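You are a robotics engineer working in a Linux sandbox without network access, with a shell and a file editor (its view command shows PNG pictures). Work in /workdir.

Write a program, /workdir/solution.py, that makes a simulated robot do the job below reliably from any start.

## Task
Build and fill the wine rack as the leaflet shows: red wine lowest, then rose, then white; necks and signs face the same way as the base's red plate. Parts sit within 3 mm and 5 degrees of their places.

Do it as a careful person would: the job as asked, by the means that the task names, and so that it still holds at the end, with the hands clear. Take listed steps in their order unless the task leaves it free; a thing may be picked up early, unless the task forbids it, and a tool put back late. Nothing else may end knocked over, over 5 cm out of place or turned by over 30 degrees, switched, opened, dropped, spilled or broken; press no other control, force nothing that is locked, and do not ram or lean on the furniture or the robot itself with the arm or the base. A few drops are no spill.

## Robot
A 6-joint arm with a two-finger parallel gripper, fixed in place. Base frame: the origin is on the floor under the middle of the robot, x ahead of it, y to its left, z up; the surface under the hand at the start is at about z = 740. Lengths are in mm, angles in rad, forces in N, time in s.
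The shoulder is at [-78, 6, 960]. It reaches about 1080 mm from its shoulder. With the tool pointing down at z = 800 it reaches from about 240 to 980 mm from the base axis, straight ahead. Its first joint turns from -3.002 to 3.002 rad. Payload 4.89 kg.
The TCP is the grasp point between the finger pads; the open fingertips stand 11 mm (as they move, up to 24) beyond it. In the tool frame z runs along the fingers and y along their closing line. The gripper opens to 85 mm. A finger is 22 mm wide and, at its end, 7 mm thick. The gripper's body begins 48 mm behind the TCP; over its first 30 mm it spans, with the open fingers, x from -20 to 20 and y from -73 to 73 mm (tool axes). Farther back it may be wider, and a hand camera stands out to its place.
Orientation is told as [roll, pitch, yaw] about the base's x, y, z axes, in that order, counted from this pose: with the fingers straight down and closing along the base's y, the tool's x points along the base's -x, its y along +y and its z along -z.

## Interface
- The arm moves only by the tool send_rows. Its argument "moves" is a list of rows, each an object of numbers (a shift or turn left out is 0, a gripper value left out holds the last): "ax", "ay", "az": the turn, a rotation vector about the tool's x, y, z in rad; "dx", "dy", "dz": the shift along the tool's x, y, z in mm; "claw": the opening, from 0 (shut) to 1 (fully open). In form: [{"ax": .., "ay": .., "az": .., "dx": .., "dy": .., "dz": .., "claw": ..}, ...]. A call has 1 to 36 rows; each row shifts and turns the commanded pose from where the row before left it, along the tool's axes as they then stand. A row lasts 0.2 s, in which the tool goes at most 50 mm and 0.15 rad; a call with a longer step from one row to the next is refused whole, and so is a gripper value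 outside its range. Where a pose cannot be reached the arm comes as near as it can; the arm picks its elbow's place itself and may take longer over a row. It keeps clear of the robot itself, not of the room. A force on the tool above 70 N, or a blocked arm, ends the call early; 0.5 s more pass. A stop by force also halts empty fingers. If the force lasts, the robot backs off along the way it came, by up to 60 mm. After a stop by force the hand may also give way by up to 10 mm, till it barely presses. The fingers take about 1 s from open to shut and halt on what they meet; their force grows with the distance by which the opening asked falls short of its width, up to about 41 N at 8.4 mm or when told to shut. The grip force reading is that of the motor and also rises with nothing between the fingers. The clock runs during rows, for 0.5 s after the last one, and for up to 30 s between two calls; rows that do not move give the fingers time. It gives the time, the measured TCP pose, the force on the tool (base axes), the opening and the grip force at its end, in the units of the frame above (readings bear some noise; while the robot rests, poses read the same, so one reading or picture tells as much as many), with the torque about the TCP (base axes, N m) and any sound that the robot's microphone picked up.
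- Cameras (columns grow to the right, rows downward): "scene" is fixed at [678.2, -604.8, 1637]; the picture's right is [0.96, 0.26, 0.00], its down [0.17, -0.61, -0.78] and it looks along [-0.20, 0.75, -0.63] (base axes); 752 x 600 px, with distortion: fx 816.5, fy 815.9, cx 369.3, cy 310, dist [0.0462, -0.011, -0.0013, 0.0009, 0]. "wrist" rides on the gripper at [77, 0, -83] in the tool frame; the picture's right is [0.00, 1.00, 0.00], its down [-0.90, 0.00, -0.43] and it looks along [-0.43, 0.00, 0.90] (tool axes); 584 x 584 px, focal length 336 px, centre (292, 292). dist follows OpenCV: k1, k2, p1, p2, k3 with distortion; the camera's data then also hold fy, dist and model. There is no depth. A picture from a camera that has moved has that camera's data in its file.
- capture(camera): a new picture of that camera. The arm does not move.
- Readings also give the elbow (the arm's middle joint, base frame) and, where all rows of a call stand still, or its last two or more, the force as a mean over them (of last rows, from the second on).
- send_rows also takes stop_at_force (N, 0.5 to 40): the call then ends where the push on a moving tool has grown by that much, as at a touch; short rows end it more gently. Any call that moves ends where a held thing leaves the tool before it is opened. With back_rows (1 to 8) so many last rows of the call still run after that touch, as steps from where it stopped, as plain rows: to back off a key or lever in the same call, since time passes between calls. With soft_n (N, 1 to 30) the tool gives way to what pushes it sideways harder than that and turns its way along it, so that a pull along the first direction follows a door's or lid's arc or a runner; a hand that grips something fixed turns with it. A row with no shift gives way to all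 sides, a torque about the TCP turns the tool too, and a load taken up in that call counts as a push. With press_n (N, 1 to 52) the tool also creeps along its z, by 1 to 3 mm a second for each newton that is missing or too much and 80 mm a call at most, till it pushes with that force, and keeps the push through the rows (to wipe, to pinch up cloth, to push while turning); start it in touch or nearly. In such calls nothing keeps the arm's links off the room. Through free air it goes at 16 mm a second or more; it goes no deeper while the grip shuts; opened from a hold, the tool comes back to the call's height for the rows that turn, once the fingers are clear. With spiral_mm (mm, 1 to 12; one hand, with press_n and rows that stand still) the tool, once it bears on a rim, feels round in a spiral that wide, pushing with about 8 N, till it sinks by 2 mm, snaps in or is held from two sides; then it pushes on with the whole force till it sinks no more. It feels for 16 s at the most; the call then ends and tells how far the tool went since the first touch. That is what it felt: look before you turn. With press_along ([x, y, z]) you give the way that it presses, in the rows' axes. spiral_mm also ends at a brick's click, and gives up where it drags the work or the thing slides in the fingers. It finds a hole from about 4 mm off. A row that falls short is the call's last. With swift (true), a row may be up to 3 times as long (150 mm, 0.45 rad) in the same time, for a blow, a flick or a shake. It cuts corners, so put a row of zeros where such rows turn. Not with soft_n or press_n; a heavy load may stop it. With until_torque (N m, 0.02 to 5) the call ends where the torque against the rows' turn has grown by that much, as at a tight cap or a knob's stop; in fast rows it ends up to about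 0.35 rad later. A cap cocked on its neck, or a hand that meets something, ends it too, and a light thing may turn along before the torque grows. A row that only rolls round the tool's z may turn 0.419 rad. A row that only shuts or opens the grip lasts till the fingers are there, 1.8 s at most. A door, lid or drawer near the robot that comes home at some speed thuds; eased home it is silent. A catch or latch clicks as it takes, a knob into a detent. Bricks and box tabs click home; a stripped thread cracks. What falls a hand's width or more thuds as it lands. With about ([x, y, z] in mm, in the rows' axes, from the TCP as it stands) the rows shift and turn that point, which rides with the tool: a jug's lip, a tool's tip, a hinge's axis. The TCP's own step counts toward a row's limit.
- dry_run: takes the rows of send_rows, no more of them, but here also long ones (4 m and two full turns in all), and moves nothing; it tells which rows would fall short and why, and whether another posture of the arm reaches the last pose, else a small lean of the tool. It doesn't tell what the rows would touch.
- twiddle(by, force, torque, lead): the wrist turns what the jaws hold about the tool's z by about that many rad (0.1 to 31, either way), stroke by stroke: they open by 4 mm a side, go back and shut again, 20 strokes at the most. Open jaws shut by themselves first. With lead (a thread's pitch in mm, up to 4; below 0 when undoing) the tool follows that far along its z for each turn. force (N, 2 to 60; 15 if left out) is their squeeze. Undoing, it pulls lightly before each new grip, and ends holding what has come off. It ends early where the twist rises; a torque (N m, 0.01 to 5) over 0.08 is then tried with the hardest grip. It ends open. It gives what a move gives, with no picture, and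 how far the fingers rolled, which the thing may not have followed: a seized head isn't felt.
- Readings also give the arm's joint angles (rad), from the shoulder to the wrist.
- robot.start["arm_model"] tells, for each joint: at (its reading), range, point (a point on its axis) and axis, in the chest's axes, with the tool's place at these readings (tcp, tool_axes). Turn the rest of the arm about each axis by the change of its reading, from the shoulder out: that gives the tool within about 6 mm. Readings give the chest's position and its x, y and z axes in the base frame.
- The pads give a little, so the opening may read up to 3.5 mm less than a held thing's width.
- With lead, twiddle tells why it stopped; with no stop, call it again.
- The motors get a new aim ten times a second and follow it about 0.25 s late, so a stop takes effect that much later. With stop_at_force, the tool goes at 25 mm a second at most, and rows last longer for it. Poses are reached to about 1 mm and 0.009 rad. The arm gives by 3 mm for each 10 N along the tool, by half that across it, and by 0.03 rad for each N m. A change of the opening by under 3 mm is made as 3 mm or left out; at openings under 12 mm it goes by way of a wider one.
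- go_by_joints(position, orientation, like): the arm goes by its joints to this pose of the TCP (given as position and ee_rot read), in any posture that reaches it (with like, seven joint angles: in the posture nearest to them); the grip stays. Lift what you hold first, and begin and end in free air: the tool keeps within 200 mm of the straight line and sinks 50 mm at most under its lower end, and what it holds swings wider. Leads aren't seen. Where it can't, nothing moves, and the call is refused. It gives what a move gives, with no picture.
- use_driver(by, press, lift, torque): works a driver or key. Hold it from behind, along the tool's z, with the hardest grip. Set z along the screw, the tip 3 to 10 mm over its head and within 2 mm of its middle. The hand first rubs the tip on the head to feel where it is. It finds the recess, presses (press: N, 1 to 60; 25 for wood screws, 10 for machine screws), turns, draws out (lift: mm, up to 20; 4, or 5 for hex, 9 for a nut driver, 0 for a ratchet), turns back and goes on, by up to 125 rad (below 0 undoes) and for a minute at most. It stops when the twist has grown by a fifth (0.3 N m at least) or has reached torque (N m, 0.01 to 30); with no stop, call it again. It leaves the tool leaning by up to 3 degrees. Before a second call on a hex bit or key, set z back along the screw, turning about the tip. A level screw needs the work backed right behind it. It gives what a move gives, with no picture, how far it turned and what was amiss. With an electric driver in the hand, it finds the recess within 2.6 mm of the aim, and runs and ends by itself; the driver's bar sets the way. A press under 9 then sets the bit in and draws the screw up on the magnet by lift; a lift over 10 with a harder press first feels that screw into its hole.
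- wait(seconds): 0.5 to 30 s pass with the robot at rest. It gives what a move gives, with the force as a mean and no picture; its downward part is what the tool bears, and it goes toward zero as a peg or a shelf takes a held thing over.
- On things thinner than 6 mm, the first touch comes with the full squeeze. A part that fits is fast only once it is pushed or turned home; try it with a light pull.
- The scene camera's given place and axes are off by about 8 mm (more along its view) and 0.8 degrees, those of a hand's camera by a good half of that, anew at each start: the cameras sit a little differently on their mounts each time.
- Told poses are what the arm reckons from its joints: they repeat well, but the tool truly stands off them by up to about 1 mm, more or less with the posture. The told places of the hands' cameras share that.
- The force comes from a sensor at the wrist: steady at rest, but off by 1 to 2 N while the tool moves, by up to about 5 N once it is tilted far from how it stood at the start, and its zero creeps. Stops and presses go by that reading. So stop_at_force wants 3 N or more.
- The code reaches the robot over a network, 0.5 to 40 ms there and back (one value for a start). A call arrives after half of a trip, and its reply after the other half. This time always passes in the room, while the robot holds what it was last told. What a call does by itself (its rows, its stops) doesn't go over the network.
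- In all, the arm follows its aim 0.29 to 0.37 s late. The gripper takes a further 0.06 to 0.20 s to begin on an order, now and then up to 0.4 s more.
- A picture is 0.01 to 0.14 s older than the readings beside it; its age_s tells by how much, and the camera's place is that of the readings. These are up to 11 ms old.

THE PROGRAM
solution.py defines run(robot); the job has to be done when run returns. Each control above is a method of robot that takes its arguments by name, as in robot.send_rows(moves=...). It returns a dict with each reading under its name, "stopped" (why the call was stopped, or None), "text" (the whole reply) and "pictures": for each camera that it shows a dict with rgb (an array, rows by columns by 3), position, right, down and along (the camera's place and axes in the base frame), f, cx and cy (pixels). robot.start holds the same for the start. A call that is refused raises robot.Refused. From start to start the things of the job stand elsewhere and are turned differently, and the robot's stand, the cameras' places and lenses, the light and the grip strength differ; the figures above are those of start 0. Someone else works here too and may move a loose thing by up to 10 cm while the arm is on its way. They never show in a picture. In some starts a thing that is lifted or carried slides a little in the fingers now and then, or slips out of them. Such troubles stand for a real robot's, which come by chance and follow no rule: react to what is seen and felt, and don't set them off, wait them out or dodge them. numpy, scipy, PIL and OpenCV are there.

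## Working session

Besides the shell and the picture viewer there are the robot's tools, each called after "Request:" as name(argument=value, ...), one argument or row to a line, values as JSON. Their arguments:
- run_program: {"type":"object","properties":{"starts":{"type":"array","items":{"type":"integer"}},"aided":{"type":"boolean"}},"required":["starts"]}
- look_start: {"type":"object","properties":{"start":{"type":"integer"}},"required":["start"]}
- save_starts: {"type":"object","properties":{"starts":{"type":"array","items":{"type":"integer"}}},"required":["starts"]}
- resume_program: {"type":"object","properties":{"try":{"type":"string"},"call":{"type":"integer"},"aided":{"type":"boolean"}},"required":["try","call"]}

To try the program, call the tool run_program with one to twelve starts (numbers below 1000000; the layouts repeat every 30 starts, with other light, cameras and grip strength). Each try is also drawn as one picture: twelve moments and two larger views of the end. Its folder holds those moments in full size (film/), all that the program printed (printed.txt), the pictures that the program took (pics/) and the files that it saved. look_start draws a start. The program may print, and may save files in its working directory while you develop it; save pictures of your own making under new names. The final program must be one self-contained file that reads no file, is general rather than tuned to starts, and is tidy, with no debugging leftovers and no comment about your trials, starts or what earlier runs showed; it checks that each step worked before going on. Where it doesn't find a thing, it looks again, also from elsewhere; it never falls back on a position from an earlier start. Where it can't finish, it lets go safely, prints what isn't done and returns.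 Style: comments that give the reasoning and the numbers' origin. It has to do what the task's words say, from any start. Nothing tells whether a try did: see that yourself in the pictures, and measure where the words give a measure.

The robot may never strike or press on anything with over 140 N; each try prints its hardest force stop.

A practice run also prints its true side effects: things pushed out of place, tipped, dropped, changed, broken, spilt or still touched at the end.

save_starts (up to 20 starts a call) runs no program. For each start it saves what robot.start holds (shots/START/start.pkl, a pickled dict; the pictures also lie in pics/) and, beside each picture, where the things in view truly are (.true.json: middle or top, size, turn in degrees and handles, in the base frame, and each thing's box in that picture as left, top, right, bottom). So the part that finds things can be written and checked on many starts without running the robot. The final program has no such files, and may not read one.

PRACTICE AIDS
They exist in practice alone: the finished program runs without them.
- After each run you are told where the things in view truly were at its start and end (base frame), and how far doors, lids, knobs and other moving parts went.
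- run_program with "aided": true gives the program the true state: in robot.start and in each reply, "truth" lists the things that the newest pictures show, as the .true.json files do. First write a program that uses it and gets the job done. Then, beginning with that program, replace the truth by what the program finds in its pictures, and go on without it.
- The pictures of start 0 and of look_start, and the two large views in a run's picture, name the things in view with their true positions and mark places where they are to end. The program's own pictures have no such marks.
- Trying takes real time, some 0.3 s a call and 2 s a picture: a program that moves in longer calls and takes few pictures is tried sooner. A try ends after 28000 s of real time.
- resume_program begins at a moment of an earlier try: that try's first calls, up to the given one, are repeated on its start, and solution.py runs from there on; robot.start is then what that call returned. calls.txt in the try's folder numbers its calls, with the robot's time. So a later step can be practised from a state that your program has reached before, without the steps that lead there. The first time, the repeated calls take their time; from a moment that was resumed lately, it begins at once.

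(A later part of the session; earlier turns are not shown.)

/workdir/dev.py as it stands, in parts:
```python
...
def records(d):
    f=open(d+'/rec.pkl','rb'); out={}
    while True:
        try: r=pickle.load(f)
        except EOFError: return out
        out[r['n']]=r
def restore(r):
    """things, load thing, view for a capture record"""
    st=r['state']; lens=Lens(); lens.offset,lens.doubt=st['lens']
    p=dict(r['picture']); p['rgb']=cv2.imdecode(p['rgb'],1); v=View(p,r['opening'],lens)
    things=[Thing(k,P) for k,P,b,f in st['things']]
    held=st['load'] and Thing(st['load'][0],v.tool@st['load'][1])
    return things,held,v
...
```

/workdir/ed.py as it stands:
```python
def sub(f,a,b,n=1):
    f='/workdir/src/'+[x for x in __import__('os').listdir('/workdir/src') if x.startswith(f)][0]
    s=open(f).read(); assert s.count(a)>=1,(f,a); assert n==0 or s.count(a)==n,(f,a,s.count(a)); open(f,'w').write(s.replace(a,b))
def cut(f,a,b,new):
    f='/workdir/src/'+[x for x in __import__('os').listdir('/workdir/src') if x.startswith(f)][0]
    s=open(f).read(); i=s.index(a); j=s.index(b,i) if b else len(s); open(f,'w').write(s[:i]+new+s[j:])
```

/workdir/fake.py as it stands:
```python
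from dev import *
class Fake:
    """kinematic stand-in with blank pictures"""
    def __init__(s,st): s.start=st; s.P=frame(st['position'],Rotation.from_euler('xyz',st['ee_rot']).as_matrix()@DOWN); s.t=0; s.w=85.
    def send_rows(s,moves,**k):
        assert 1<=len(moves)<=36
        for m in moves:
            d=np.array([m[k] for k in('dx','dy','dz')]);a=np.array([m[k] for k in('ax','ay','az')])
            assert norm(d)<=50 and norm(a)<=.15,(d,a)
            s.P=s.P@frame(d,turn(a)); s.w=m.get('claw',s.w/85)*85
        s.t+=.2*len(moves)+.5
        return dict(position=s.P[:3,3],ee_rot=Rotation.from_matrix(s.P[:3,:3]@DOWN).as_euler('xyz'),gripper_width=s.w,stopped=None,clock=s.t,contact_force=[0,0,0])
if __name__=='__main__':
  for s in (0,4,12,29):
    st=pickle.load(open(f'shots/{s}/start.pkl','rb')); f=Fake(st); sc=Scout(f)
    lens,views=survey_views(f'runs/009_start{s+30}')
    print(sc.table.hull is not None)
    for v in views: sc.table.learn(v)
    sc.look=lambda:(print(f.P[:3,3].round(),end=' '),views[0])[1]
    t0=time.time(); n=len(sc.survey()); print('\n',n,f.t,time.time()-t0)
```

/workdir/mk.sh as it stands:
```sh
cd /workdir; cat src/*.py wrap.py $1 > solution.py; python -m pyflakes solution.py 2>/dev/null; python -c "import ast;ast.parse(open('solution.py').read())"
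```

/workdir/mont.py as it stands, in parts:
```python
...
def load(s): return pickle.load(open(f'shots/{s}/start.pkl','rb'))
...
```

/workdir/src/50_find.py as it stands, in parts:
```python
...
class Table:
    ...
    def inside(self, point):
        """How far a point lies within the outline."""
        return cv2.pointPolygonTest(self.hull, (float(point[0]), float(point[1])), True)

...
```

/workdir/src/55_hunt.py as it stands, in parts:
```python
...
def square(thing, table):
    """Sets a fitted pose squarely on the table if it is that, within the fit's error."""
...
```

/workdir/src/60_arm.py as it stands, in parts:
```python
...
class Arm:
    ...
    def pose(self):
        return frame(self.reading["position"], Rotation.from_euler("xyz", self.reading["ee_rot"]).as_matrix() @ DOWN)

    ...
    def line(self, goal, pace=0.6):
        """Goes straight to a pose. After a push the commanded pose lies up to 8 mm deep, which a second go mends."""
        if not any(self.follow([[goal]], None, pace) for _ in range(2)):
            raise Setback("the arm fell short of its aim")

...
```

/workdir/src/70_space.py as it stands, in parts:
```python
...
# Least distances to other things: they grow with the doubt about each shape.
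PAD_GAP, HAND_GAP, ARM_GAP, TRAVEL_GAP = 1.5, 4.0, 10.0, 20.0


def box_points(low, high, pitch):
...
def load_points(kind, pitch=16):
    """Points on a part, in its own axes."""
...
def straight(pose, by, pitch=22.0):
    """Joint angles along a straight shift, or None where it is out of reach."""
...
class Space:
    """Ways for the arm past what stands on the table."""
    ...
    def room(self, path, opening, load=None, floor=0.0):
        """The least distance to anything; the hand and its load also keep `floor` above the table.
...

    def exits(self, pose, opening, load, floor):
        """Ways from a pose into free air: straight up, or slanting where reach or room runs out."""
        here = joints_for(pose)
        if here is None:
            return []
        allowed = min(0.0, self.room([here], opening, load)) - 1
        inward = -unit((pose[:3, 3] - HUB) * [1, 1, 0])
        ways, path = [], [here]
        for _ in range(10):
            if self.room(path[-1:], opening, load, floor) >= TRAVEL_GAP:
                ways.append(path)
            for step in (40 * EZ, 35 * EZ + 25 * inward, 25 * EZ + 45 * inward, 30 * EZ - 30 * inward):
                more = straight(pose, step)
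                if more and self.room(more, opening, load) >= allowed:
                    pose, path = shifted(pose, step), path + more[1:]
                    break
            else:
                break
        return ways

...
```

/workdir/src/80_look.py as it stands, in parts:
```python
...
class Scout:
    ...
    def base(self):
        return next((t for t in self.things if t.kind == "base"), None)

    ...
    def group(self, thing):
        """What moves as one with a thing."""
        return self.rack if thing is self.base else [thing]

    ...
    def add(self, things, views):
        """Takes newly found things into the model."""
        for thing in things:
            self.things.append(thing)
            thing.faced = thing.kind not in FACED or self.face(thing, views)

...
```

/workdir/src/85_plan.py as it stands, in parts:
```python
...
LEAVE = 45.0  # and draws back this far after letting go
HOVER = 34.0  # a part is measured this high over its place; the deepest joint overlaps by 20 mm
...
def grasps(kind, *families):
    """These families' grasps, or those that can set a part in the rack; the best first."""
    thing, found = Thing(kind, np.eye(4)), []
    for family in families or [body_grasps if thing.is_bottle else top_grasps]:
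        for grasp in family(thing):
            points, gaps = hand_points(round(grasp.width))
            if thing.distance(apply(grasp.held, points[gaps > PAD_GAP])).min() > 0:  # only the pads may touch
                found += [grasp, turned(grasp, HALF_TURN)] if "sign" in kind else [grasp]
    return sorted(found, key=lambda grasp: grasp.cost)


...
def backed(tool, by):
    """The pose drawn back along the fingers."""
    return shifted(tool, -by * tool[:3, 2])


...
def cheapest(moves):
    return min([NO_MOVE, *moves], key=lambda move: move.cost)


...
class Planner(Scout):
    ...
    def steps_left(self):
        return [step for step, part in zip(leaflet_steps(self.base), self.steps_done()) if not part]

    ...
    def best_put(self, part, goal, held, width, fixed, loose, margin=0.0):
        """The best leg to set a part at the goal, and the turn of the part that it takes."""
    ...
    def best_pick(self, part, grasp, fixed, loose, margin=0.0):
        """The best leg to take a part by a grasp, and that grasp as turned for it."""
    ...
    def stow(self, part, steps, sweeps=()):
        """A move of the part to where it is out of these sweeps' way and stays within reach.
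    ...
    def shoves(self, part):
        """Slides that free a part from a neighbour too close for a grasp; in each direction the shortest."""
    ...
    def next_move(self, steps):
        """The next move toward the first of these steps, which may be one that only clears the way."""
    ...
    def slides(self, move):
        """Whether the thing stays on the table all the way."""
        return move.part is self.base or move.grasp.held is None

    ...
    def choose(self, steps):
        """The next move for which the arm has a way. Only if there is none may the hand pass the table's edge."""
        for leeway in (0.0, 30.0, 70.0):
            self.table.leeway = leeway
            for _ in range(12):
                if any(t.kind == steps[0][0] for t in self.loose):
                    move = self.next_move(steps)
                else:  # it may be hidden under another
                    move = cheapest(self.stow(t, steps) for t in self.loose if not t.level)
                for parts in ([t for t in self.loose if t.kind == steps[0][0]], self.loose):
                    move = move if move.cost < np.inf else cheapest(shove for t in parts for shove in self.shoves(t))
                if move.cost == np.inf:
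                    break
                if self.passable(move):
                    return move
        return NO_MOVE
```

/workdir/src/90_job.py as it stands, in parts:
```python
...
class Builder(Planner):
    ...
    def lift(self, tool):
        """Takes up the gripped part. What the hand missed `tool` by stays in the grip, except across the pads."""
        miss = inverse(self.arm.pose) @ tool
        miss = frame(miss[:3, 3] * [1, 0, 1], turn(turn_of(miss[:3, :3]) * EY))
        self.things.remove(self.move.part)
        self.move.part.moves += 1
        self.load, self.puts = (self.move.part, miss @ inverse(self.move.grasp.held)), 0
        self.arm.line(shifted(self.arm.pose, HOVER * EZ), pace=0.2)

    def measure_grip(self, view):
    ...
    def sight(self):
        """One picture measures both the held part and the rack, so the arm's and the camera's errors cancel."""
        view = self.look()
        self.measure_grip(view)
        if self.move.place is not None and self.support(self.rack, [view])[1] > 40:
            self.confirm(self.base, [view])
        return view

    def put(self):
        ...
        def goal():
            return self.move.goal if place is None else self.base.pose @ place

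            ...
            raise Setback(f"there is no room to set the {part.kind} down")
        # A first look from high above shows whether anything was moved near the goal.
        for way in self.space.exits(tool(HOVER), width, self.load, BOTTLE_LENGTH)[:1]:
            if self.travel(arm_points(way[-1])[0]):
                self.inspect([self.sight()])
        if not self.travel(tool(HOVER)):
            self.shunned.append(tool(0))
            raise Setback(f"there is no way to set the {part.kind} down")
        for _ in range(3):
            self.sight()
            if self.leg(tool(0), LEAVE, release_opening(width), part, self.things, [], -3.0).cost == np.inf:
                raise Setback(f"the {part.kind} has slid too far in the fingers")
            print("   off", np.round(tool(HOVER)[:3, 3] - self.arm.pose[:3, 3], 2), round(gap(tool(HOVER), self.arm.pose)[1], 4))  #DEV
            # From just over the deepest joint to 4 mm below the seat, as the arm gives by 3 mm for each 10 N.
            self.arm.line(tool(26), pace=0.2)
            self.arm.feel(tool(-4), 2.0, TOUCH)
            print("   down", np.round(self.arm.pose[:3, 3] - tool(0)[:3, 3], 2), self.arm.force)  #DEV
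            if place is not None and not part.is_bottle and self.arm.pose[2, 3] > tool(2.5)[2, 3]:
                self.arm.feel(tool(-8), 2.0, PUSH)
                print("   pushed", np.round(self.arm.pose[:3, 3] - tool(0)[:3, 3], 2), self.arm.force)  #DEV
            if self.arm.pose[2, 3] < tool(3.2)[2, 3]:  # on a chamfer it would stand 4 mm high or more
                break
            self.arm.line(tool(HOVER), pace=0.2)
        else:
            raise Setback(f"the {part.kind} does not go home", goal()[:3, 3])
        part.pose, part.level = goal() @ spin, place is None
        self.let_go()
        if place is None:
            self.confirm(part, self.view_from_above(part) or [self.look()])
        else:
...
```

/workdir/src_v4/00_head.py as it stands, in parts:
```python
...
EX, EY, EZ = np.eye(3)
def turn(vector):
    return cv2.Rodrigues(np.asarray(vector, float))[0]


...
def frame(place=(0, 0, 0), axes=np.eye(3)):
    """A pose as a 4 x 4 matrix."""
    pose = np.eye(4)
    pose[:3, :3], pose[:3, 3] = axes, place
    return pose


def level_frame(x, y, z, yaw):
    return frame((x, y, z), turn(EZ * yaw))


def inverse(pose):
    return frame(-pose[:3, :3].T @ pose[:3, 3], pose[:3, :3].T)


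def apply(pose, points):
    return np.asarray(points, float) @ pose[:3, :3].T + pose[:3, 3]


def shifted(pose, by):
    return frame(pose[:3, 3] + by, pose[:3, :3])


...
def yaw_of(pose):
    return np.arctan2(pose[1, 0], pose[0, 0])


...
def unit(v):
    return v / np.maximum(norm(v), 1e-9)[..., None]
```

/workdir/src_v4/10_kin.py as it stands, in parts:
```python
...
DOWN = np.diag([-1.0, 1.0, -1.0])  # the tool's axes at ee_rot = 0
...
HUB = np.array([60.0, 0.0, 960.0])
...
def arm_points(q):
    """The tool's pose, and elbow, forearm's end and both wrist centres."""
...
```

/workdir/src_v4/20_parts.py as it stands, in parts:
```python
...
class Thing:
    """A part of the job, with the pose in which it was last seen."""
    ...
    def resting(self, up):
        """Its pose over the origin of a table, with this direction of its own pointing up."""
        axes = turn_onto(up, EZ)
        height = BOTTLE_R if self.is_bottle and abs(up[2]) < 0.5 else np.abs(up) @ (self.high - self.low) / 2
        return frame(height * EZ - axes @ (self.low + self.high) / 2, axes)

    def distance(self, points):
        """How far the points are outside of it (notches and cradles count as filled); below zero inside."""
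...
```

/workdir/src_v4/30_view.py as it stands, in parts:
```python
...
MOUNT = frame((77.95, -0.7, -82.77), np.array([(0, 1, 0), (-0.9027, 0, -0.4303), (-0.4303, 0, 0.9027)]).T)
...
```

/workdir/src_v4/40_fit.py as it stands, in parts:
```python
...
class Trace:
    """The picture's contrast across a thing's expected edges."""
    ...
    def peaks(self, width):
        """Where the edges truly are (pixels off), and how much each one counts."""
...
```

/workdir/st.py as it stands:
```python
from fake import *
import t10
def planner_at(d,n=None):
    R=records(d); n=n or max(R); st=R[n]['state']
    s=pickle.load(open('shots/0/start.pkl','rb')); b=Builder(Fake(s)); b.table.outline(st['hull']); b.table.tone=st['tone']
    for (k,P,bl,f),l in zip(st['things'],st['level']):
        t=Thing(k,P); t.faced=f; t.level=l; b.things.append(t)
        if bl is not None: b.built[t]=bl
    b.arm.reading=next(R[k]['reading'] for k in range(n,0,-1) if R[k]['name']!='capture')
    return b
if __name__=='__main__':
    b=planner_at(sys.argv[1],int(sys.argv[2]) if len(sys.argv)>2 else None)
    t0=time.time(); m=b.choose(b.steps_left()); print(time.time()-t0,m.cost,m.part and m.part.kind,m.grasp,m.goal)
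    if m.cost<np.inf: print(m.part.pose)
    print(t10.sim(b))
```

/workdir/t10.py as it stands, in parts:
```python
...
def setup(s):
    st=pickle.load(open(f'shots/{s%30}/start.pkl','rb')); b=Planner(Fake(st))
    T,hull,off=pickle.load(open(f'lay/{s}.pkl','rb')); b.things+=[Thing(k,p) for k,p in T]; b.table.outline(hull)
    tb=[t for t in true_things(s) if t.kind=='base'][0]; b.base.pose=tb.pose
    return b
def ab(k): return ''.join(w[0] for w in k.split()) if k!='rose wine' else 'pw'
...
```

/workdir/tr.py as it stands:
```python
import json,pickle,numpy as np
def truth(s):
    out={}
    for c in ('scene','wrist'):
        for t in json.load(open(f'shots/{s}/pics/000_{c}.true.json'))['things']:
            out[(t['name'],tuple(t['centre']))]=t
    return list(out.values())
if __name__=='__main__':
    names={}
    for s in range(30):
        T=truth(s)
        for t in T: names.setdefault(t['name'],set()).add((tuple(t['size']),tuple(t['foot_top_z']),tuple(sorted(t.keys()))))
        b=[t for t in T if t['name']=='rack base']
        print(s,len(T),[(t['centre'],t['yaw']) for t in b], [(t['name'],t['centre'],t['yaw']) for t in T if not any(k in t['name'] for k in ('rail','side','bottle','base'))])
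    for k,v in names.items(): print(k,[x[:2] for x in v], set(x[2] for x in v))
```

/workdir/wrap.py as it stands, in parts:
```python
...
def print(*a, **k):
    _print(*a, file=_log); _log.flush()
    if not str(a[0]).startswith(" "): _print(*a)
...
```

```bash
cd /workdir && cat > k3.py <<'E'
from ed import *
sub('70','''    def exits(self, pose, opening, load, floor):''','''    def rise(self, pose, opening, load, height):
        """A step up by this height. Near the table's edge it takes a load inland too, as far as there is room."""
        middle = pose[:3, 3] if load is None else Thing(load[0].kind, pose @ load[1]).middle
        if load is not None and self.table.inside(middle) < EDGE_GAP:
            inland = unit(np.array([self.table.inside(middle + 20 * way) - self.table.inside(middle - 20 * way)
                                    for way in (EX, EY, EZ)]))
            for step in [height * EZ + far * inland for far in (45, 30, 15)]:
                path = straight(pose, step, 10)
                if path and max(map(strain, path)) < np.inf and self.room(path[1:], opening, load) > 4:
                    return step
        return height * EZ

    def exits(self, pose, opening, load, floor):''')
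sub('70','''            for step in (40 * EZ, 35 * EZ + 25 * inward, 25 * EZ + 45 * inward, 30 * EZ - 30 * inward):
''','''            for step in (self.rise(pose, opening, load, 40), 35 * EZ + 25 * inward, 25 * EZ + 45 * inward,
                         30 * EZ - 30 * inward):
''')
sub('70','''PAD_GAP, HAND_GAP, ARM_GAP, TRAVEL_GAP = 1.5, 4.0, 10.0, 20.0
''','''PAD_GAP, HAND_GAP, ARM_GAP, TRAVEL_GAP = 1.5, 4.0, 10.0, 20.0
EDGE_GAP = 118.0  # things are carried half a rail's length within the table's edge: the floor is out of reach
''')
sub('90','''        self.arm.line(shifted(self.arm.pose, HOVER * EZ), pace=0.2)
''','''        up = self.space.rise(self.arm.pose, self.arm.opening, self.load, HOVER)
        self.arm.line(shifted(self.arm.pose, up), pace=0.2)
''')
E
python k3.py; sh mk.sh; cat t10.py; cat > k10.py <<'E'
from st import *
b=planner_at('runs/028_start245',45)
for part in list(b.loose):
    if b.table.inside(part.middle)>118: continue
    m=b.best_pick(part,grasps(part.kind)[0],b.fixed,b.loose)
    if not m[1]: continue
    tool=part.pose@m[1].pose; load=(part,inverse(m[1].held)); sp=Space(b.table,[t for t in b.things if t is not part])
    up=sp.rise(tool,m[1].width,load,HOVER); w=sp.exits(shifted(tool,up),m[1].width,load,188)
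    print(part.kind,round(b.table.inside(part.middle)),up.round(),[(round(b.table.inside(arm_points(q)[0][:3,3])),round(arm_points(q)[0][2,3]-740)) for q in w[0][::2]] if w else None)
E
python k10.py
```

```text
from fake import *
def setup(s):
    st=pickle.load(open(f'shots/{s%30}/start.pkl','rb')); b=Planner(Fake(st))
    T,hull,off=pickle.load(open(f'lay/{s}.pkl','rb')); b.things+=[Thing(k,p) for k,p in T]; b.table.outline(hull)
    tb=[t for t in true_things(s) if t.kind=='base'][0]; b.base.pose=tb.pose
    return b
def ab(k): return ''.join(w[0] for w in k.split()) if k!='rose wine' else 'pw'
def sim(b):
    t0=time.time(); out=[]; here=shifted(b.arm.pose,[0,0,1160-b.arm.pose[2,3]]); n=0; worst=0; gone=[]
    while True:
        b.arm.reading=dict(position=here[:3,3],ee_rot=Rotation.from_matrix(here[:3,:3]@DOWN).as_euler('xyz'),gripper_width=30,text="")
        steps=b.steps_left()
        if not steps: break
        if not any(t.kind==steps[0][0] for t in b.loose): t=Thing(steps[0][0],b.base.pose@steps[0][1]); b.things.append(t); b.built[t]=steps[0][1]; out.append('-'); continue
        tag=''; t1=time.time()
        k=len(b.shunned); m=b.choose(steps); k=len(b.shunned)-k; tag=(f'!{k}' if k else '')+('L' if b.table.leeway else '')
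        n+=1; worst=max(worst,time.time()-t1)
        if m.cost==np.inf or n>8:
            out.append(ab(steps[0][0])+'FAIL'+tag); part=[t for t in b.loose if t.kind==steps[0][0]][-1]; part.pose=b.base.pose@steps[0][1]; b.built[part]=steps[0][1]; n=0; continue
        part,g=m.part,m.grasp
        if not g.width: out.append(f'[{ab(part.kind)}>>{gap(part.pose,m.goal)[0]:.0f}]'); part.pose=m.goal; part.moves+=1; continue
        leg,sp=b.best_put(part,m.goal,g.held,g.width,b.fixed,b.loose)
        if part is b.base: sp=np.eye(4); tag+=f'({gap(part.pose,m.goal)[0]:.0f})'
        if g is None: part.pose=m.goal; part.level=True; out.append(f'[{ab(part.kind)}>{m.cost:.0f}]'); continue
        here=backed(m.goal@sp@g.held,LEAVE); part.pose=m.goal@sp; part.level=True; part.faced=True; part.moves+=1
        if m.place is not None: b.built[part]=m.place; n=0; out.append(f'{ab(part.kind)}{m.cost:.0f}{tag}')
        else: out.append(f'[{ab(part.kind)}{"" if part.upright else "_" if part.is_bottle else "xyv"[np.abs(part.pose[2,:3]).argmax()]}{m.cost:.0f}{tag}]')
    return ' '.join(out)+f' {time.time()-t0:.0f}s/{worst:.0f}'
if __name__=='__main__':
  for s in map(int,sys.argv[1:]):
    b=setup(s); print(s,round(norm(b.base.middle[:2]-HUB[:2])),sim(b),flush=True)
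side board 116 [32. 32. 34.] [(161, 102), (161, 142), (161, 182), (161, 222), (161, 262), (161, 302)]
side board 100 [ 0.  0. 34.] [(100, 102), (100, 142), (130, 169), (145, 202), (145, 242), (145, 282)]
side board 103 [32. 32. 34.] [(148, 102), (148, 142), (148, 182), (148, 222), (148, 262), (148, 302)]
oak rail 115 [11. 11. 34.] [(130, 72), (130, 112), (130, 152), (130, 192), (130, 232), (130, 272)]
oak rail 77 [ 0.  0. 34.] [(77, 72), (107, 99), (122, 132), (122, 172), (122, 212), (122, 252)]
oak rail 27 [11. 11. 34.] [(42, 72), (72, 99), (102, 125), (132, 152), (132, 192), (132, 232), (132, 272)]
```

```bash
cd /workdir && cat > k3.py <<'E'
from ed import *
cut('70','''        middle = pose[:3, 3] if load is None''','''            inland =''','''        middle = load and Thing(load[0].kind, pose @ load[1]).middle
        if load and self.table.inside(middle) < EDGE_GAP:
''')
cut('85','''        for leeway in (0.0, 30.0, 70.0):''','''                if move.cost == np.inf:
                    break
''','''        wanted = [t for t in self.loose if t.kind == steps[0][0]]
        for leeway in (0.0, 30.0, 70.0):
            self.table.leeway = leeway
            for _ in range(12):
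                if wanted:
                    move = self.next_move(steps)
                else:  # it may be hidden under another
                    move = cheapest(self.stow(t, steps) for t in self.loose if not t.level)
                for parts in (wanted, self.loose) if wanted else ():
                    move = move if move.cost < np.inf else cheapest(shove for t in parts for shove in self.shoves(t))
''')
E
python k3.py; sh mk.sh; sed -i 's/if not g.width: out/if g.held is None: out/' t10.py; (timeout 560 python t10.py 30 31 34 40 42 43 46 > o1.txt &) ; timeout 550 python t10.py 49 54 59 64 72 89 > o2.txt; sleep 5; cat o1.txt o2.txt
```

```text
30 597 or2 dr2 rw3 rw6 sb2 sb2 or2 dr4 pw4 pw4 sb3 sb4 or3 dr2 ww3 ww4 sb3 sb2 bs2 rs3 10s/1
31 524 or2 dr2 rw4 rw4 sb2 sb3 or2 dr2 pw3 pw4 sb3 sb2 [dr7] or12 dr2 ww3 ww4 sb3 sb2 bs2 rs2 12s/3
34 695 or3 dr2 [rw_14] [sb2!2] rw3 [rw_13!1] rw2 sb2 sb2 or2 dr3 pw9 pw8 sb2 sb2 [rs0] [dr8] [bs9] or2 dr2 ww9 [ww_12] ww3 sb3 sb2 bs2 rs2 90s/13
40 732 or2 dr2 rw3 rw6 sb2 sb3 or2 dr2 pw3 pw4 sb4 sb2 or2 [bs2] dr2 ww3 ww4!1 sb4 sb2 bs2 rs9 10s/1
49 571 or2 dr2 rw10!1 rw10 sb2 sb2 or3 dr2 pw10 pw6 sb2 sb2 or4 dr2 ww10 ww6!1 sb2 sb2 bs2 rs3 13s/2
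54 784 [b0(25)] or2 dr2 rw3 rw4!1 sb2 sb3 or2 dr2 pw9 [ww2] pw4 sb2 sb4 or2 dr2 ww3 - sb8 sb2 bs8 rs3 11s/2
59 884 [rs3] [b2(125)] or2 dr2 rw3 rw6!1 sb2 sb2 or2 dr3 pw3 pw4 sb2 sb2 or3 dr2 ww4 ww4 sb6 sb2 bs2 rs4 10s/2
64 695 or3 dr2 [rw_13] rw7!1 [rw21] [rw_12] rw3 sb2 sb2 or2 dr3 pw9 pw8 sb2 sb2 [rs0] [bs9] [dr6] or2 dr2 ww9 [ww_12] ww3 sb3 sb2 bs2 rs2 75s/7
72 725 or2 dr2 rw9 [rw_13] rw3 sb2 sb2 or7 dr2 pw9 [pw_13] pw2 sb3 sb5 or2 dr2 ww9 [ww_12] ww2 sb2 sb2 bs19 rs2 17s/3
89 884 [rs2] [b2(125)] or2 dr2 rw3 rw6 sb2 sb2 or2 dr3 pw3 pw4 sb2 sb2 or3 dr2 ww4 ww4 sb6 sb2 bs2 rs2 10s/2
```

```bash
cd /workdir && grep -B4 -A8 SHORT runs/028_start250/log.txt | cut -c1-130 | head -50; grep -n -B8 -A3 "not in the fingers" runs/028_start264/log.txt | cut -c1-150
```

```text
   off [-0.62  0.12  0.63] 0.0223
  # 232 stopped: stopped in row 12: the force on the tool changed by as much as was asked; the commanded pose now lies on the row'
   down [0.22 0.08 8.47] [ 0.2  0.3 -0.2]
   pushed [0.12 0.18 3.07] [ 0.   2.7 17.7]
SHORT [ 0.69  0.86  0.77  1.6   1.64 -1.31] [] [10.63  0.01]
  # 238
   locate base 11 [  0.71 668.  ] [0.278 0.001]
   anchor [-0.22  0.32  0.  ] 24
   locate side board 1 [  1. 142.] [0.469 0.003]
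   seat 0.5
   locate side board 1 [  1. 143.] [0.362 0.002]
   sits side board True [ 0.02  0.36 -0.  ] 0.002
   locate rose wine 1 [  0.73 118.  ] [0.738 0.006]
--
   off [-0.25 -0.62  0.45] 0.0038
  # 360 stopped: stopped in row 15: the force on the tool changed by as much as was asked; the commanded pose now lies on the row'
   down [ 0.15 -0.18  4.75] [ 0.8 -0.1  1.9]
   pushed [-0.15 -0.38  2.15] [ 2.   0.3 19.1]
SHORT [0.66 0.83 0.63 1.46 1.57 1.81] [] [10.9   0.01]
  # 366
   locate base 17 [  0.79 795.  ] [0.441 0.   ]
   anchor [ 0.23 -0.14 -0.  ] 19
   locate side board 1 [  0.84 152.  ] [0.277 0.006]
   seat 0.5
   locate side board 1 [  0.84 153.  ] [0.286 0.005]
   sits side board True [-0.23 -0.17  0.  ] 0.005
   locate white wine 1 [  0.83 146.  ] [0.914 0.005]
--
   off [0.95 0.01 0.59] 0.006
  # 399 stopped: stopped in row 16: the force on the tool changed by as much as was asked; the commanded pose now lies on the row'
   down [-0.15 -0.41  2.61] [0.2 0.3 1.9]
   pushed [ 0.25 -0.31  2.11] [ 0.5 -2.5 19.7]
SHORT [ 0.61  0.59  0.88  1.46  1.57 -2.96] [] [10.72  0.01]
  # 405
   locate base 19 [  0.77 721.  ] [0.436 0.001]
   anchor [-0.28 -0.25  0.  ] 4
   locate black sign 1 [  0.96 140.  ] [1.417 0.007]
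   seat 1.6
   locate black sign 1 [  0.95 140.  ] [0.254 0.006]
   sits black sign True [-0.11 -0.23 -0.  ] 0.006
  # 407
390- == 13 dark rail True t 712 cost 5.14 3.14 [-0. -0.  1.]
391-  # 340
392-   locate dark rail 1 [  0.95 149.  ] [0.392 0.002]
393-  # 342
394-   locate dark rail 1 [  0.91 417.  ] [0.166 0.005]
395-   gripped None 16.0 25.7 [ 1.1 -0.5  0.4] [0.742 0.006]
396-  # 349
397-   in hand [0.36, 0.28, 0.15] 0.36 [ 0.24 -0.1  -0.09] [-0.     0.002 -0.   ]
398:Setback: the dark rail is not in the fingers as it was.
399-   at 13 [661. 478. 995.] 16.0
400-  # 352
401-   in hand [0.34, 0.32, 0.17] 0.34 [ 0.49 -0.2  -0.43] [-0.     0.001 -0.001]
402:Setback: the dark rail is not in the fingers as it was.
403-   at 13 [661. 478. 996.] 16.0
404-  # 355 stopped: stopped in row 15: the force on the tool changed by as much as was asked; the commanded pose now lies on the row's line, as far a
405-  # 359
```

```bash
cd /workdir && sleep 60; cat o1.txt | tail -3; sed -n 1,80p dev.py | grep -n "def " ; cat > k11.py <<'E'
from dev import *
R=records('runs/028_start264')
ims=[]
for n in (349,352):
    things,load,v=restore(R[n])
    im=v.rgb.copy(); im=np.clip((im/255.)**0.6*255,0,255).astype(np.uint8)
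    part=load[0] if isinstance(load,tuple) else load
    im2=im.copy()
    tr=Trace(v,part,[],3); off,w=tr.peaks(1.0)
    for p,o,ww,c in zip(tr.pixels,off,w,tr.clean): cv2.circle(im2,tuple(p.round().astype(int)),1,(0,255,0) if abs(o)<1 and ww>.3 else (255,0,0) if c else (0,0,255),-1)
    ims.append(np.hstack([im,im2]))
cv2.imwrite('v/a.png',np.vstack(ims)[...,::-1])
E
python k11.py
```

```text
40 732 or2 dr2 rw3 rw6 sb2 sb3 or2 dr2 pw3 pw4 sb4 sb2 or2 [bs2] dr2 ww3 ww4!1 sb4 sb2 bs2 rs9 10s/1
42 725 or2 dr2 rw9 [rw_13] rw3 sb2 sb2 or7 dr2 pw9 [pw_13] pw2 sb3 sb4 or2 dr2 [bs3] ww9 - sb2 sb2 bs2 rs2 27s/3
43 662 or2 dr6 rw9 [rw_14] rw2 sb2 sb2 or2 dr3 pw9 [pw_14] pw2 sb2 sb2 or2 dr9 ww9 ww7 [rs3] sb2 sb2 bs2 rs2 41s/4
6:def true_things(s):
8:def survey_views(d):
10:def draw(v,things,scale=2,others=None,mask=True,gain=1.3):
20:def grid(ims,n,name='v/a.png'):
23:def records(d):
29:def restore(r):
36:def show(d,ns,n=3,scale=1,**k):
41:def survey_of(d,first=True):
```

View /workdir/v/a.png

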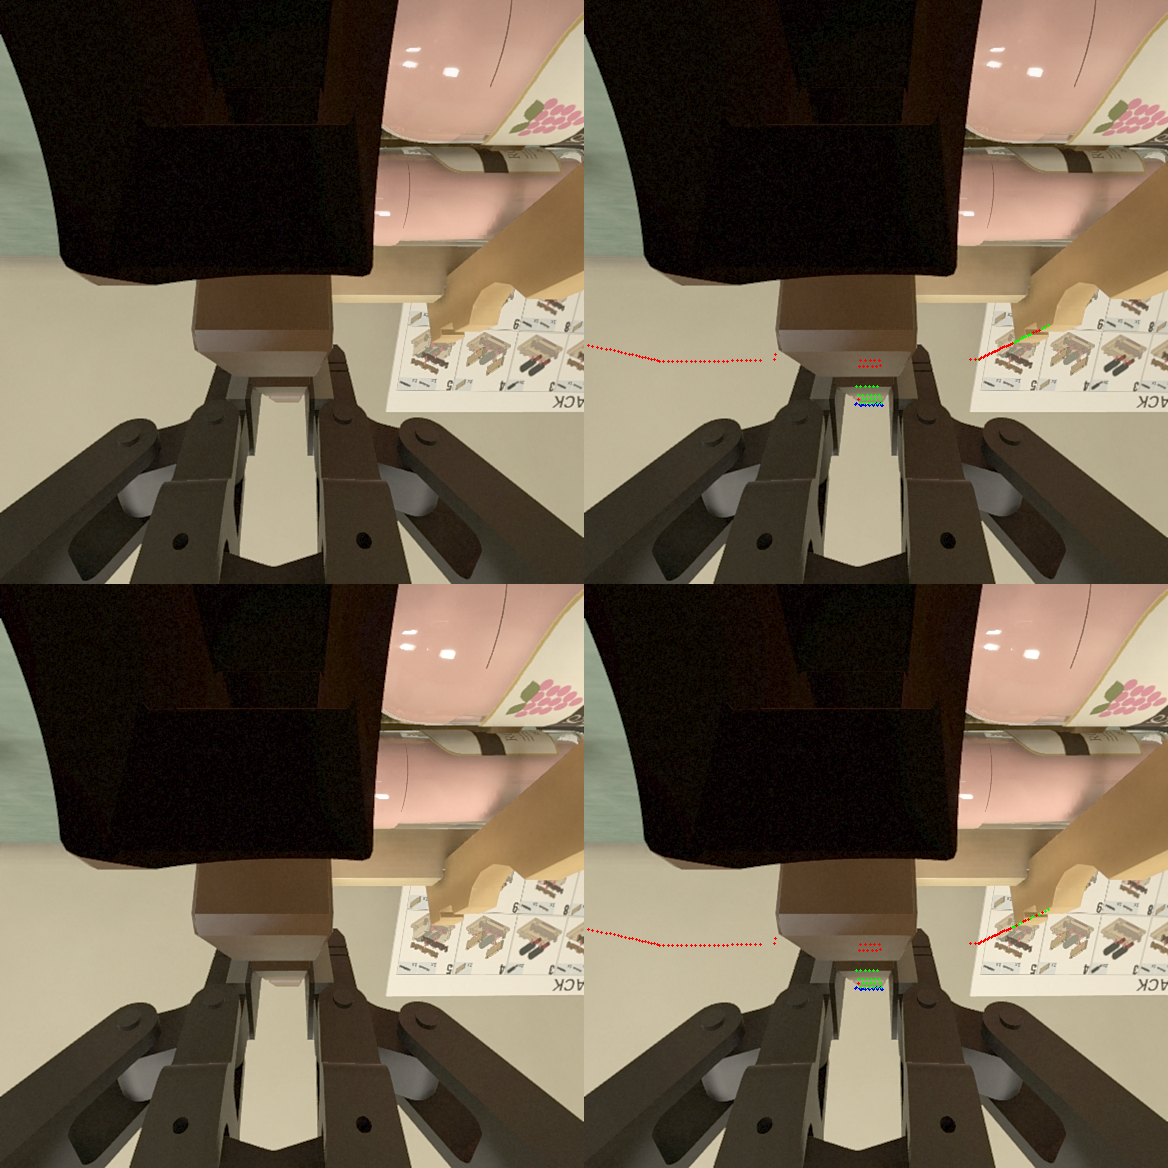

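```bash
cd /workdir && cat > k12.py <<'E'
from dev import *
for k in ('oak rail','dark rail','side board','red sign','black sign'):
    t=Thing(k,np.eye(4)); out=set()
    for g in grasps(k):
        if abs(g.pose[1,2])<0.01 and g.opening==29 and g.held[0,0]<0:
            eye=apply(g.held,MOUNT[:3,3]); out.add((round(np.degrees(np.arcsin(g.held[0,2]))),round(apply(g.held,12*EZ)[0]),round(float(t.distance(eye)))))
    print(k,[o for o in sorted(out) if o[2]<60])
    for fam in (side_grasps,under_grasps):
        d=[float(t.distance(apply(g.held,MOUNT[:3,3]))) for g in grasps(k,fam)]; print('   ',fam.__name__,np.round(np.percentile(d,[0,5,10,20,50])))
t=Thing('red wine',np.eye(4)); print([round(float(t.distance(apply(g.held,MOUNT[:3,3])))) for g in grasps('red wine')])
E
python k12.py; cat > k13.py <<'E'
import glob,re,collections,numpy as np
S=collections.defaultdict(list)
for f in sorted(glob.glob('runs/02[2-8]*/log.txt')):
    key=None
    for l in open(f):
        m=re.match(r' == \d+ (\w+ \w+) (\w+) t \d+ cost \S+ (\S+)',l)
        if m: key=(m.group(1) if 'wine' not in m.group(1) else 'wine',float(m.group(3)))
        m=re.match(r'   in hand \[.*?\] (\S+) ',l)
        if m and key: S[key].append(float(m.group(1)))
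for k in sorted(S):
    if min(S[k])<0.7: print(k,len(S[k]),np.round(np.percentile(S[k],[0,10,50]),2))
E
python k13.py
```

```text
oak rail [(30, 0, 33), (45, 0, 5)]
    side_grasps [ 19.  26.  60.  88. 118.]
    under_grasps [ 5. 56. 64. 75. 90.]
dark rail [(30, 0, 33), (45, 0, 5)]
    side_grasps [ 18.  25.  59.  87. 117.]
    under_grasps [ 5. 56. 64. 75. 90.]
side board [(30, 0, 47), (30, 12, 40), (45, 0, 41), (45, 12, 29)]
    side_grasps [ 25.  49.  55.  69. 113.]
    under_grasps [29. 46. 65. 67. 88.]
red sign [(30, -48, 56), (30, -30, 43), (45, -48, 52), (45, -30, 34)]
    side_grasps [ 19.  51.  60.  67. 109.]
    under_grasps [34. 54. 65. 71. 88.]
black sign [(30, -48, 56), (30, -30, 43), (45, -48, 52), (45, -30, 34)]
    side_grasps [ 13.  51.  53.  60. 109.]
    under_grasps [34. 54. 65. 71. 88.]
[61, 72, 76, 86, 87, 86, 89, 90, 61, 72, 76, 86, 87, 86, 89, 90]Traceback (most recent call last):
  File "/workdir/k13.py", line 9, in <module>
    if m and key: S[key].append(float(m.group(1)))
                                ~~~~~^^^^^^^^^^^^
ValueError: could not convert string to float: '[-0.15'
```

```bash
cd /workdir && cat > k3.py <<'E'
from ed import *
sub('85','''            if thing.distance(apply(grasp.held, points[gaps > PAD_GAP])).min() > 0:  # only the pads may touch
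''','''            # Only the pads may touch the part; and nearer than 25 mm to the lens it would fill the picture.
            if (thing.distance(apply(grasp.held, points[gaps > PAD_GAP])).min() > 0
                    and thing.distance(apply(grasp.held, MOUNT[:3, 3])) > 25):
''')
sub('90','''        for _ in range(3):
            self.sight()
''','''        # On a chamfer it stands 4 mm high. As the height can be 3 mm off, the last go leaves that to the camera.
        for allowed in (3.2, 3.2, 6.0):
            self.sight()
''')
sub('90','''            if self.arm.pose[2, 3] < tool(3.2)[2, 3]:  # on a chamfer it would stand 4 mm high or more
''','''            if self.arm.pose[2, 3] < tool(allowed)[2, 3]:
''')
E
python k3.py; sh mk.sh; cat h2.py; (timeout 560 python h2.py 0 > o1.txt 2>&1 &) ; timeout 550 python h2.py 1 > o2.txt 2>&1; sleep 20; cut -c1-200 o1.txt o2.txt
```

```text
from cases import *
import t10,builtins
from fake import Fake
import dev
P=dev.Planner
def planner(c):
    st=pickle.load(open('shots/0/start.pkl','rb')); b=P(Fake(st)); b.table.outline(c['table'].hull); b.table.tone=c['table'].tone; b.things+=c['things']; return b
if __name__=='__main__':
  import io,contextlib,os
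  for i,c in enumerate(cases()):
    if i%2!=int(sys.argv[1]) or (len(sys.argv)>2 and not re.search(sys.argv[2],c['name'])): continue
    b=planner(c); f=f'lay/case{i}.pkl'
    if not os.path.exists(f):
        o=io.StringIO(); t0=time.time()
        with contextlib.redirect_stdout(o): b.register(c['views'],c['place'][:2]-300,c['place'][:2]+300)
        print(c['name'],b.missing(),f'{time.time()-t0:.0f}s',[l.strip() for l in o.getvalue().splitlines() if 'found' in l])
        pickle.dump([(t.kind,t.pose,t.level,t.faced) for t in b.things],open(f,'wb'))
    else:
        b.things.clear()
        for k,p,l,fa in pickle.load(open(f,'rb')): t=Thing(k,p); t.level=l; t.faced=fa; b.things.append(t)
    for t in b.things: t.faced=t.faced or abs(t.pose[2,1])<.3
    print(i,c['name'],t10.sim(b),flush=True)
0 start11 side board or3 dr4 rw4 rw5 sb2 sb2 or4 dr5 pw4!2 pw4 sb2 sb3 or2 dr3 ww3 ww4 sb4 sb2 bs2 rs4 10s/2
2 start11 rose wine or3 dr5 rw4 rw5 sb2 sb2 or4 dr2 pw3 pw4 sb2 sb3 or2 - ww3 ww4 sb4 sb2 bs2 rs4 8s/1
4 start17 dark rail or2 dr4 rw4 rw5 sb2 sb2 or3 dr3 pw3 pw4 sb3 sb6 or2 [drx22] dr5 ww3 ww4 sb2 - bs6 [rs15] rs2 14s/3
6 start2 side board or2 dr2 rw3 rw6 sb2 sb2 or2 dr4 pw3 pw4 sb2 sb3 or7 dr2 ww3 ww4 sb4 sb2 bs2 rs4 9s/1
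8 start2 rose wine or2 dr2 rw3 rw4 sb2 sb2 or2 dr4 pw2 pw4 sb2 sb3 or7 dr3 ww3 ww4 sb4 sb2 - rs4 8s/1
10 start5 black sign or2 dr2 rw4 rw4 sb2 sb2 or4 dr2 pw3 pw5 sb2 sb3 or2 dr4 ww3 ww3 sb2 - bs2 rs3 9s/1
12 start6 red wine [rw_3] or2 dr2 rw2 rw4 sb2 sb2 or5 dr2 pw3 [pw27] pw4 sb2 sb2 or7 dr2 ww3 ww4 sb7 sb2 bs8 rs3 10s/2
14 start9 red sign or2 dr3 rw3 rw12 [sby32] sb2 sb2 or2 dr3 pw3 pw4 sb3 sb2 or2 dr3 ww3 ww4 sb2 [sbx22] sb8 bs2 [rsx23] rs6 32s/13
1 start11 dark rail or3 dr5 rw4 rw5 sb2 sb2 or4 dr2 pw3 pw4 sb2 sb3 or2 [drx23] dr5 ww3 ww4 sb2 - bs2 rs4 10s/2
3 start17 side board or2 dr2 rw4 rw5 sb2 sb3 or3 dr3 pw3 pw4 sb3 sb6 or2 dr3 ww3 ww4 sb2 [sbx22] sb5 bs6 [rs15] rs2 14s/3
5 start17 white wine or2 dr3 rw4 rw4 sb2 sb2 or3 dr2 pw3 pw4 sb3 sb6 or2 - ww4 ww3L sb2 - bs6 [rs15] rs2 16s/3
7 start2 black sign or2 dr2 rw3 rw6 sb2 sb2 or2 dr4 pw3 pw4 sb3 sb4 or7 dr2 ww3 ww4 sb2 - bs2 rs4 8s/1
9 start5 side board or2 dr2 rw4 rw4 sb2 sb2 or4 dr2 pw3 pw5 sb2 sb3 or2 dr4 ww3 ww3 sb2 [sbx22] sb7 bs2 rs3 12s/2
11 start6 side board or2 dr2 rw4 rw4 sb2 sb2 or5 dr2 pw3 [pw27] pw4 sb2 sb2 or7 dr2 ww3 ww4 sb7 sb2 bs8 rs3 9s/1
13 start9 side board or2 dr3 rw3 rw12 [sby32] sb2 sb2 or2 dr3 pw3 pw4 sb3 sb2 or2 dr3 ww3 ww4 sb2 [sbx22] sb7 bs2 rs6 27s/13
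15 start8 dark rail or0 [drx25] dr6 rw4 rw6 sb2 sb3 or6 [drx28] dr4 pw3 pw5 sb5 sb5 or2 [drx23] dr6 ww3 ww4 sb2 sb6 bs2 rs2 30s/9
```

```bash
cd /workdir; cat > mc.py <<'E'
from t10 import *
import os
LAY=[30,31,34,40,42,43,46,49,54,59,72]
def place_arm(b,here): b.arm.reading=dict(position=here[:3,3],ee_rot=Rotation.from_matrix(here[:3,:3]@DOWN).as_euler('xyz'),gripper_width=30,text="")
def do(b,m):
    part,g=m.part,m.grasp; sp=np.eye(4)
    if not b.slides(m): sp=b.best_put(part,m.goal,g.held,g.width,b.fixed,b.loose)[1]; place_arm(b,backed(m.goal@sp@g.held,LEAVE)); part.level=True
    part.pose=m.goal@sp; part.moves+=1
    if m.place is not None: b.built[part]=m.place
    return ab(part.kind)+('' if m.place is not None else '>>' if b.slides(m) else '^_xyv'[0 if part.upright else 1 if part.is_bottle else 2+np.abs(part.pose[2,:3]).argmax()])+f'{m.cost:.0f}'
def snap_(b): return [(t.kind,t.pose.copy(),b.built.get(t),t.level) for t in b.things]
def load_(s,T):
    b=setup(s); b.things.clear()
    for k,p,bl,l in T:
        t=Thing(k,p); t.level=l; b.things.append(t)
        if bl is not None: b.built[t]=bl
    place_arm(b,frame((350,350,1200),DOWN)); return b
def stages(s):
    f=f'lay/st{s}.pkl'
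    if not os.path.exists(f):
        b=load_(s,snap_(setup(s))); out=[]
        while b.steps_left():
            st=b.steps_left()
            if not any(t.kind==st[0][0] for t in b.loose): t=Thing(st[0][0],b.base.pose@st[0][1]); b.things.append(t); b.built[t]=st[0][1]; continue
            m=b.choose(st)
            if not b.slides(m): out.append((snap_(b),b.things.index(m.part),m.goal))
            do(b,m)
        pickle.dump(out,open(f,'wb'))
    return pickle.load(open(f,'rb'))
def case(seed):
    r=np.random.default_rng(seed); s=LAY[r.integers(len(LAY))]; S=stages(s); T,i,goal=S[r.integers(len(S))]
    b=load_(s,T); part=b.things[i]; others=[t for t in b.things if t is not part]; yaw0=yaw_of(part.pose); a=part.middle; g=Thing(part.kind,goal).middle
    pts=load_points(part.kind,8); room=lambda P:min(t.distance(apply(P,pts)).min() for t in others)
    for _ in range(3000):
        u=r.random()*(r.random()<.5); xy=(a+u*(g-a))[:2]+r.normal(0,35,2)
        up=[-EX,-EX,EZ][r.integers(3)] if part.is_bottle else [EZ,EZ,EY,-EY,EY,-EY,-EZ][r.integers(7)]
        P=level_frame(*xy,740,yaw0+r.normal(0,.12) if u==0 and not part.is_bottle else r.uniform(0,7))@part.resting(up)
        if room(P)>0.3 and b.table.inside(xy)>10: break
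    else: return None
    if r.random()<.5:
        d=turn(EZ*r.uniform(0,7))@EX
        for _ in range(25):
            if room(shifted(P,2*d))>0.3 and b.table.inside((P[:3,3]+2*d))>15: P=shifted(P,2*d)
    part.pose=P; square(part,b.table); return s,b,part,room(P)
def run_case(seed):
    c=case(seed)
    if not c: return
    s,b,part,rm=c; t0=time.time(); out=[]; up=part.pose[2,:3].round(); n0=len(b.built); at=part.middle.round()
    for _ in range(60):
        st=b.steps_left()
        if not st or part in b.built: break
        if not any(t.kind==st[0][0] for t in b.loose): t=Thing(st[0][0],b.base.pose@st[0][1]); b.things.append(t); b.built[t]=st[0][1]; continue
        m=b.choose(st)
        if m.cost==np.inf: out.append('FAIL'); break
        out.append(do(b,m))
    else: out.append('FAIL-LOOP')
    print(seed,s,n0,part.kind,up,at,round(rm),' '.join(out),f'{time.time()-t0:.0f}s',flush=True)
if __name__=='__main__':
    for seed in (range(*map(int,sys.argv[2:])) if sys.argv[1]=='r' else map(int,sys.argv[1:])): run_case(seed)
E
export OMP_NUM_THREADS=1 OPENBLAS_NUM_THREADS=1
(timeout 500 python -c "
from mc import *
for s in LAY[::2]: stages(s)" &); timeout 500 python -c "
from mc import *
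for s in LAY[1::2]: stages(s)"; sleep 45; ls lay/st*
```

```text
lay/st30.pkl
lay/st31.pkl
lay/st34.pkl
lay/st40.pkl
lay/st42.pkl
lay/st43.pkl
lay/st49.pkl
lay/st59.pkl
```

```bash
cd /workdir && export OMP_NUM_THREADS=1 OPENBLAS_NUM_THREADS=1; (timeout 1500 python mc.py r 0 400 2 > m0.txt 2>&1 &) ; timeout 1500 python mc.py r 1 400 2 > m1.txt 2>&1; wc -l m0.txt m1.txt; grep -h "FAIL\|Error" m0.txt m1.txt | cut -c1-170
```

```text
Still running in the background as job /tmp/bash_jobs.1000/ea1f347abbf4 (pid 3953).
```

```bash
cd /workdir && wc -l m0.txt m1.txt; grep -h "FAIL\|Error" m0.txt m1.txt | cut -c1-170; tail -3 m0.txt m1.txt | cut -c1-170; ps aux | grep "mc.py" | head -3 | cut -c1-100
```

```text
  115 m0.txt
  116 m1.txt
  231 total
64 43 18 black sign [0. 0. 1.] [418. 650. 776.] 2 FAIL 32s
66 72 18 black sign [0. 0. 1.] [506. 885. 776.] 26 FAIL 21s
166 72 14 white wine [-1.  0.  0.] [811. 631. 766.] 92 ww9 FAIL 21s
204 54 9 rose wine [-1.  0.  0.] [922. 428. 766.] 124 FAIL 4s
216 72 18 black sign [ 0.  0. -1.] [564. 812. 776.] 8 FAIL 33s
25 43 3 red wine [-1.  0.  0.] [931. 358. 766.] 61 FAIL 12s
179 72 18 black sign [ 0. -1.  0.] [497. 821. 748.] 9 FAIL 30s
183 72 18 black sign [ 0. -1.  0.] [533. 794. 748.] 38 FAIL 29s
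197 72 18 black sign [ 0. -1.  0.] [469. 900. 748.] 0 FAIL 24s
201 40 19 red sign [ 0. -1.  0.] [473. 848. 748.] 0 FAIL 12s
agent     3956  0.0  0.0   7696  3284 ?        S    16:39   0:00 timeout 1500 python mc.py r 0 400 2
agent     3957  0.0  0.0   7696  3220 ?        S    16:39   0:00 timeout 1500 python mc.py r 1 400 2
```

```bash
cd /workdir && grep -h " sign" m0.txt m1.txt | cut -c1-110 | sort -k2,2n | head -40; cat > mcv.py <<'E'
from mc import *
ims=[]
for seed in map(int,sys.argv[1:]):
    s,b,part,rm=case(seed)
    im=np.full((480,480,3),255,np.uint8)
    def P(p): return (int(400-p[1]*0.34),int(440-p[0]*0.34))
    cv2.polylines(im,[np.array([P(p) for p in b.table.hull])],True,(0,0,0),1)
    for t in b.things:
        if t in b.built: continue
        h=cv2.convexHull(np.array([P(p) for p in apply(t.pose,load_points(t.kind))]))
        cv2.polylines(im,[h],True,(0,0,255) if t is part else (128,64,0),1)
    cv2.circle(im,P(HUB),5,(0,0,0)); cv2.putText(im,f'{seed} {part.kind} {len(b.built)}',(10,20),0,.5,(0,0,0))
    ims.append(im)
while len(ims)%3: ims.append(ims[0]*0+255)
cv2.imwrite('v/a.png',np.vstack([np.hstack(ims[k:k+3]) for k in range(0,len(ims),3)]))
E
python mcv.py 64 66 183 201 166 204
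```

```text
147 30 19 red sign [ 0.  0. -1.] [192. 711. 757.] 37 rsx22 rs5 6s
191 31 19 red sign [0. 0. 1.] [157. 751. 757.] 90 rs2 0s
79 31 18 black sign [ 0.  0. -1.] [207. 881. 776.] 37 bsv29 bsx22 bs15 27s
121 34 12 black sign [0. 0. 1.] [430. 870. 776.] 55 or2 dr2 bs^6 ww9 ww_12 ww3 sb3 sb2 bs2 13s
180 34 12 red sign [ 0.  0. -1.] [391. 821. 757.] 50 rsv0 dr^8 bs^9 or2 dr2 ww9 ww_12 ww3 sb3 sb2 bs2 rsx23 rs
101 40 18 black sign [0. 1. 0.] [243. 727. 748.] 69 bsx20 bs5 7s
105 40 13 black sign [0. 0. 1.] [173. 705. 776.] 78 dr2 ww3 ww4 sb4 sb2 bs2 4s
174 40 18 black sign [ 0. -1.  0.] [166. 658. 748.] 138 bsx20 bs^14 bs2 7s
201 40 19 red sign [ 0. -1.  0.] [473. 848. 748.] 0 FAIL 12s
98 40 18 black sign [0. 1. 0.] [153. 704. 748.] 137 bsx20 bs^14 bs2 9s
118 42 18 black sign [ 0. -1.  0.] [124. 718. 748.] 132 bsx20 bs4 7s
119 42 19 red sign [0. 0. 1.] [239. 791. 757.] 137 rs2 0s
141 42 14 black sign [ 0.  0. -1.] [143. 669. 776.] 142 ww9 sb2 sb2 bsx23 bs5 24s
158 42 19 red sign [0. 0. 1.] [253. 855. 757.] 179 rs2 0s
51 42 18 black sign [ 0. -1.  0.] [196. 662. 748.] 101 bsx20 bs4 8s
133 43 19 red sign [0. 1. 0.] [234. 638. 748.] 17 rsx20 rs6 7s
64 43 18 black sign [0. 0. 1.] [418. 650. 776.] 2 FAIL 32s
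106 46 19 red sign [0. 0. 1.] [608. 483. 757.] 51 rs2 0s
110 46 18 black sign [0. 0. 1.] [700. 192. 776.] 190 bs2 0s
218 46 19 red sign [0. 0. 1.] [573. 380. 757.] 184 rs2 0s
76 46 17 red sign [0. 1. 0.] [467. 448. 748.] 34 bs^13 sb2 bs2 rsx20 rs7 12s
153 49 18 black sign [ 0.  0. -1.] [370. 783. 776.] 12 bsx28 bs10 8s
4 49 18 black sign [0. 0. 1.] [391. 716. 776.] 33 bs3 1s
41 49 19 red sign [ 0. -1.  0.] [282. 676. 748.] 87 rsx21 rs6 5s
82 49 19 red sign [ 0.  0. -1.] [268. 705. 757.] 47 rsx22 rs5 6s
10 54 19 red sign [0. 0. 1.] [441. 733. 757.] 63 rs4 1s
134 54 19 red sign [ 0. -1.  0.] [416. 723. 748.] 81 rsx20 rs^14 rs2 8s
208 59 19 red sign [ 0. -1.  0.] [705. 409. 748.] 14 rsx20 rs14 25s
215 59 18 black sign [0. 1. 0.] [299. 847. 748.] 12 bsy29 bsx20 bs6 14s
179 72 18 black sign [ 0. -1.  0.] [497. 821. 748.] 9 FAIL 30s
183 72 18 black sign [ 0. -1.  0.] [533. 794. 748.] 38 FAIL 29s
197 72 18 black sign [ 0. -1.  0.] [469. 900. 748.] 0 FAIL 24s
216 72 18 black sign [ 0.  0. -1.] [564. 812. 776.] 8 FAIL 33s
66 72 18 black sign [0. 0. 1.] [506. 885. 776.] 26 FAIL 21s
93 72 19 red sign [ 0.  0. -1.] [434. 654. 757.] 1 rsx25 rs5 41s
```

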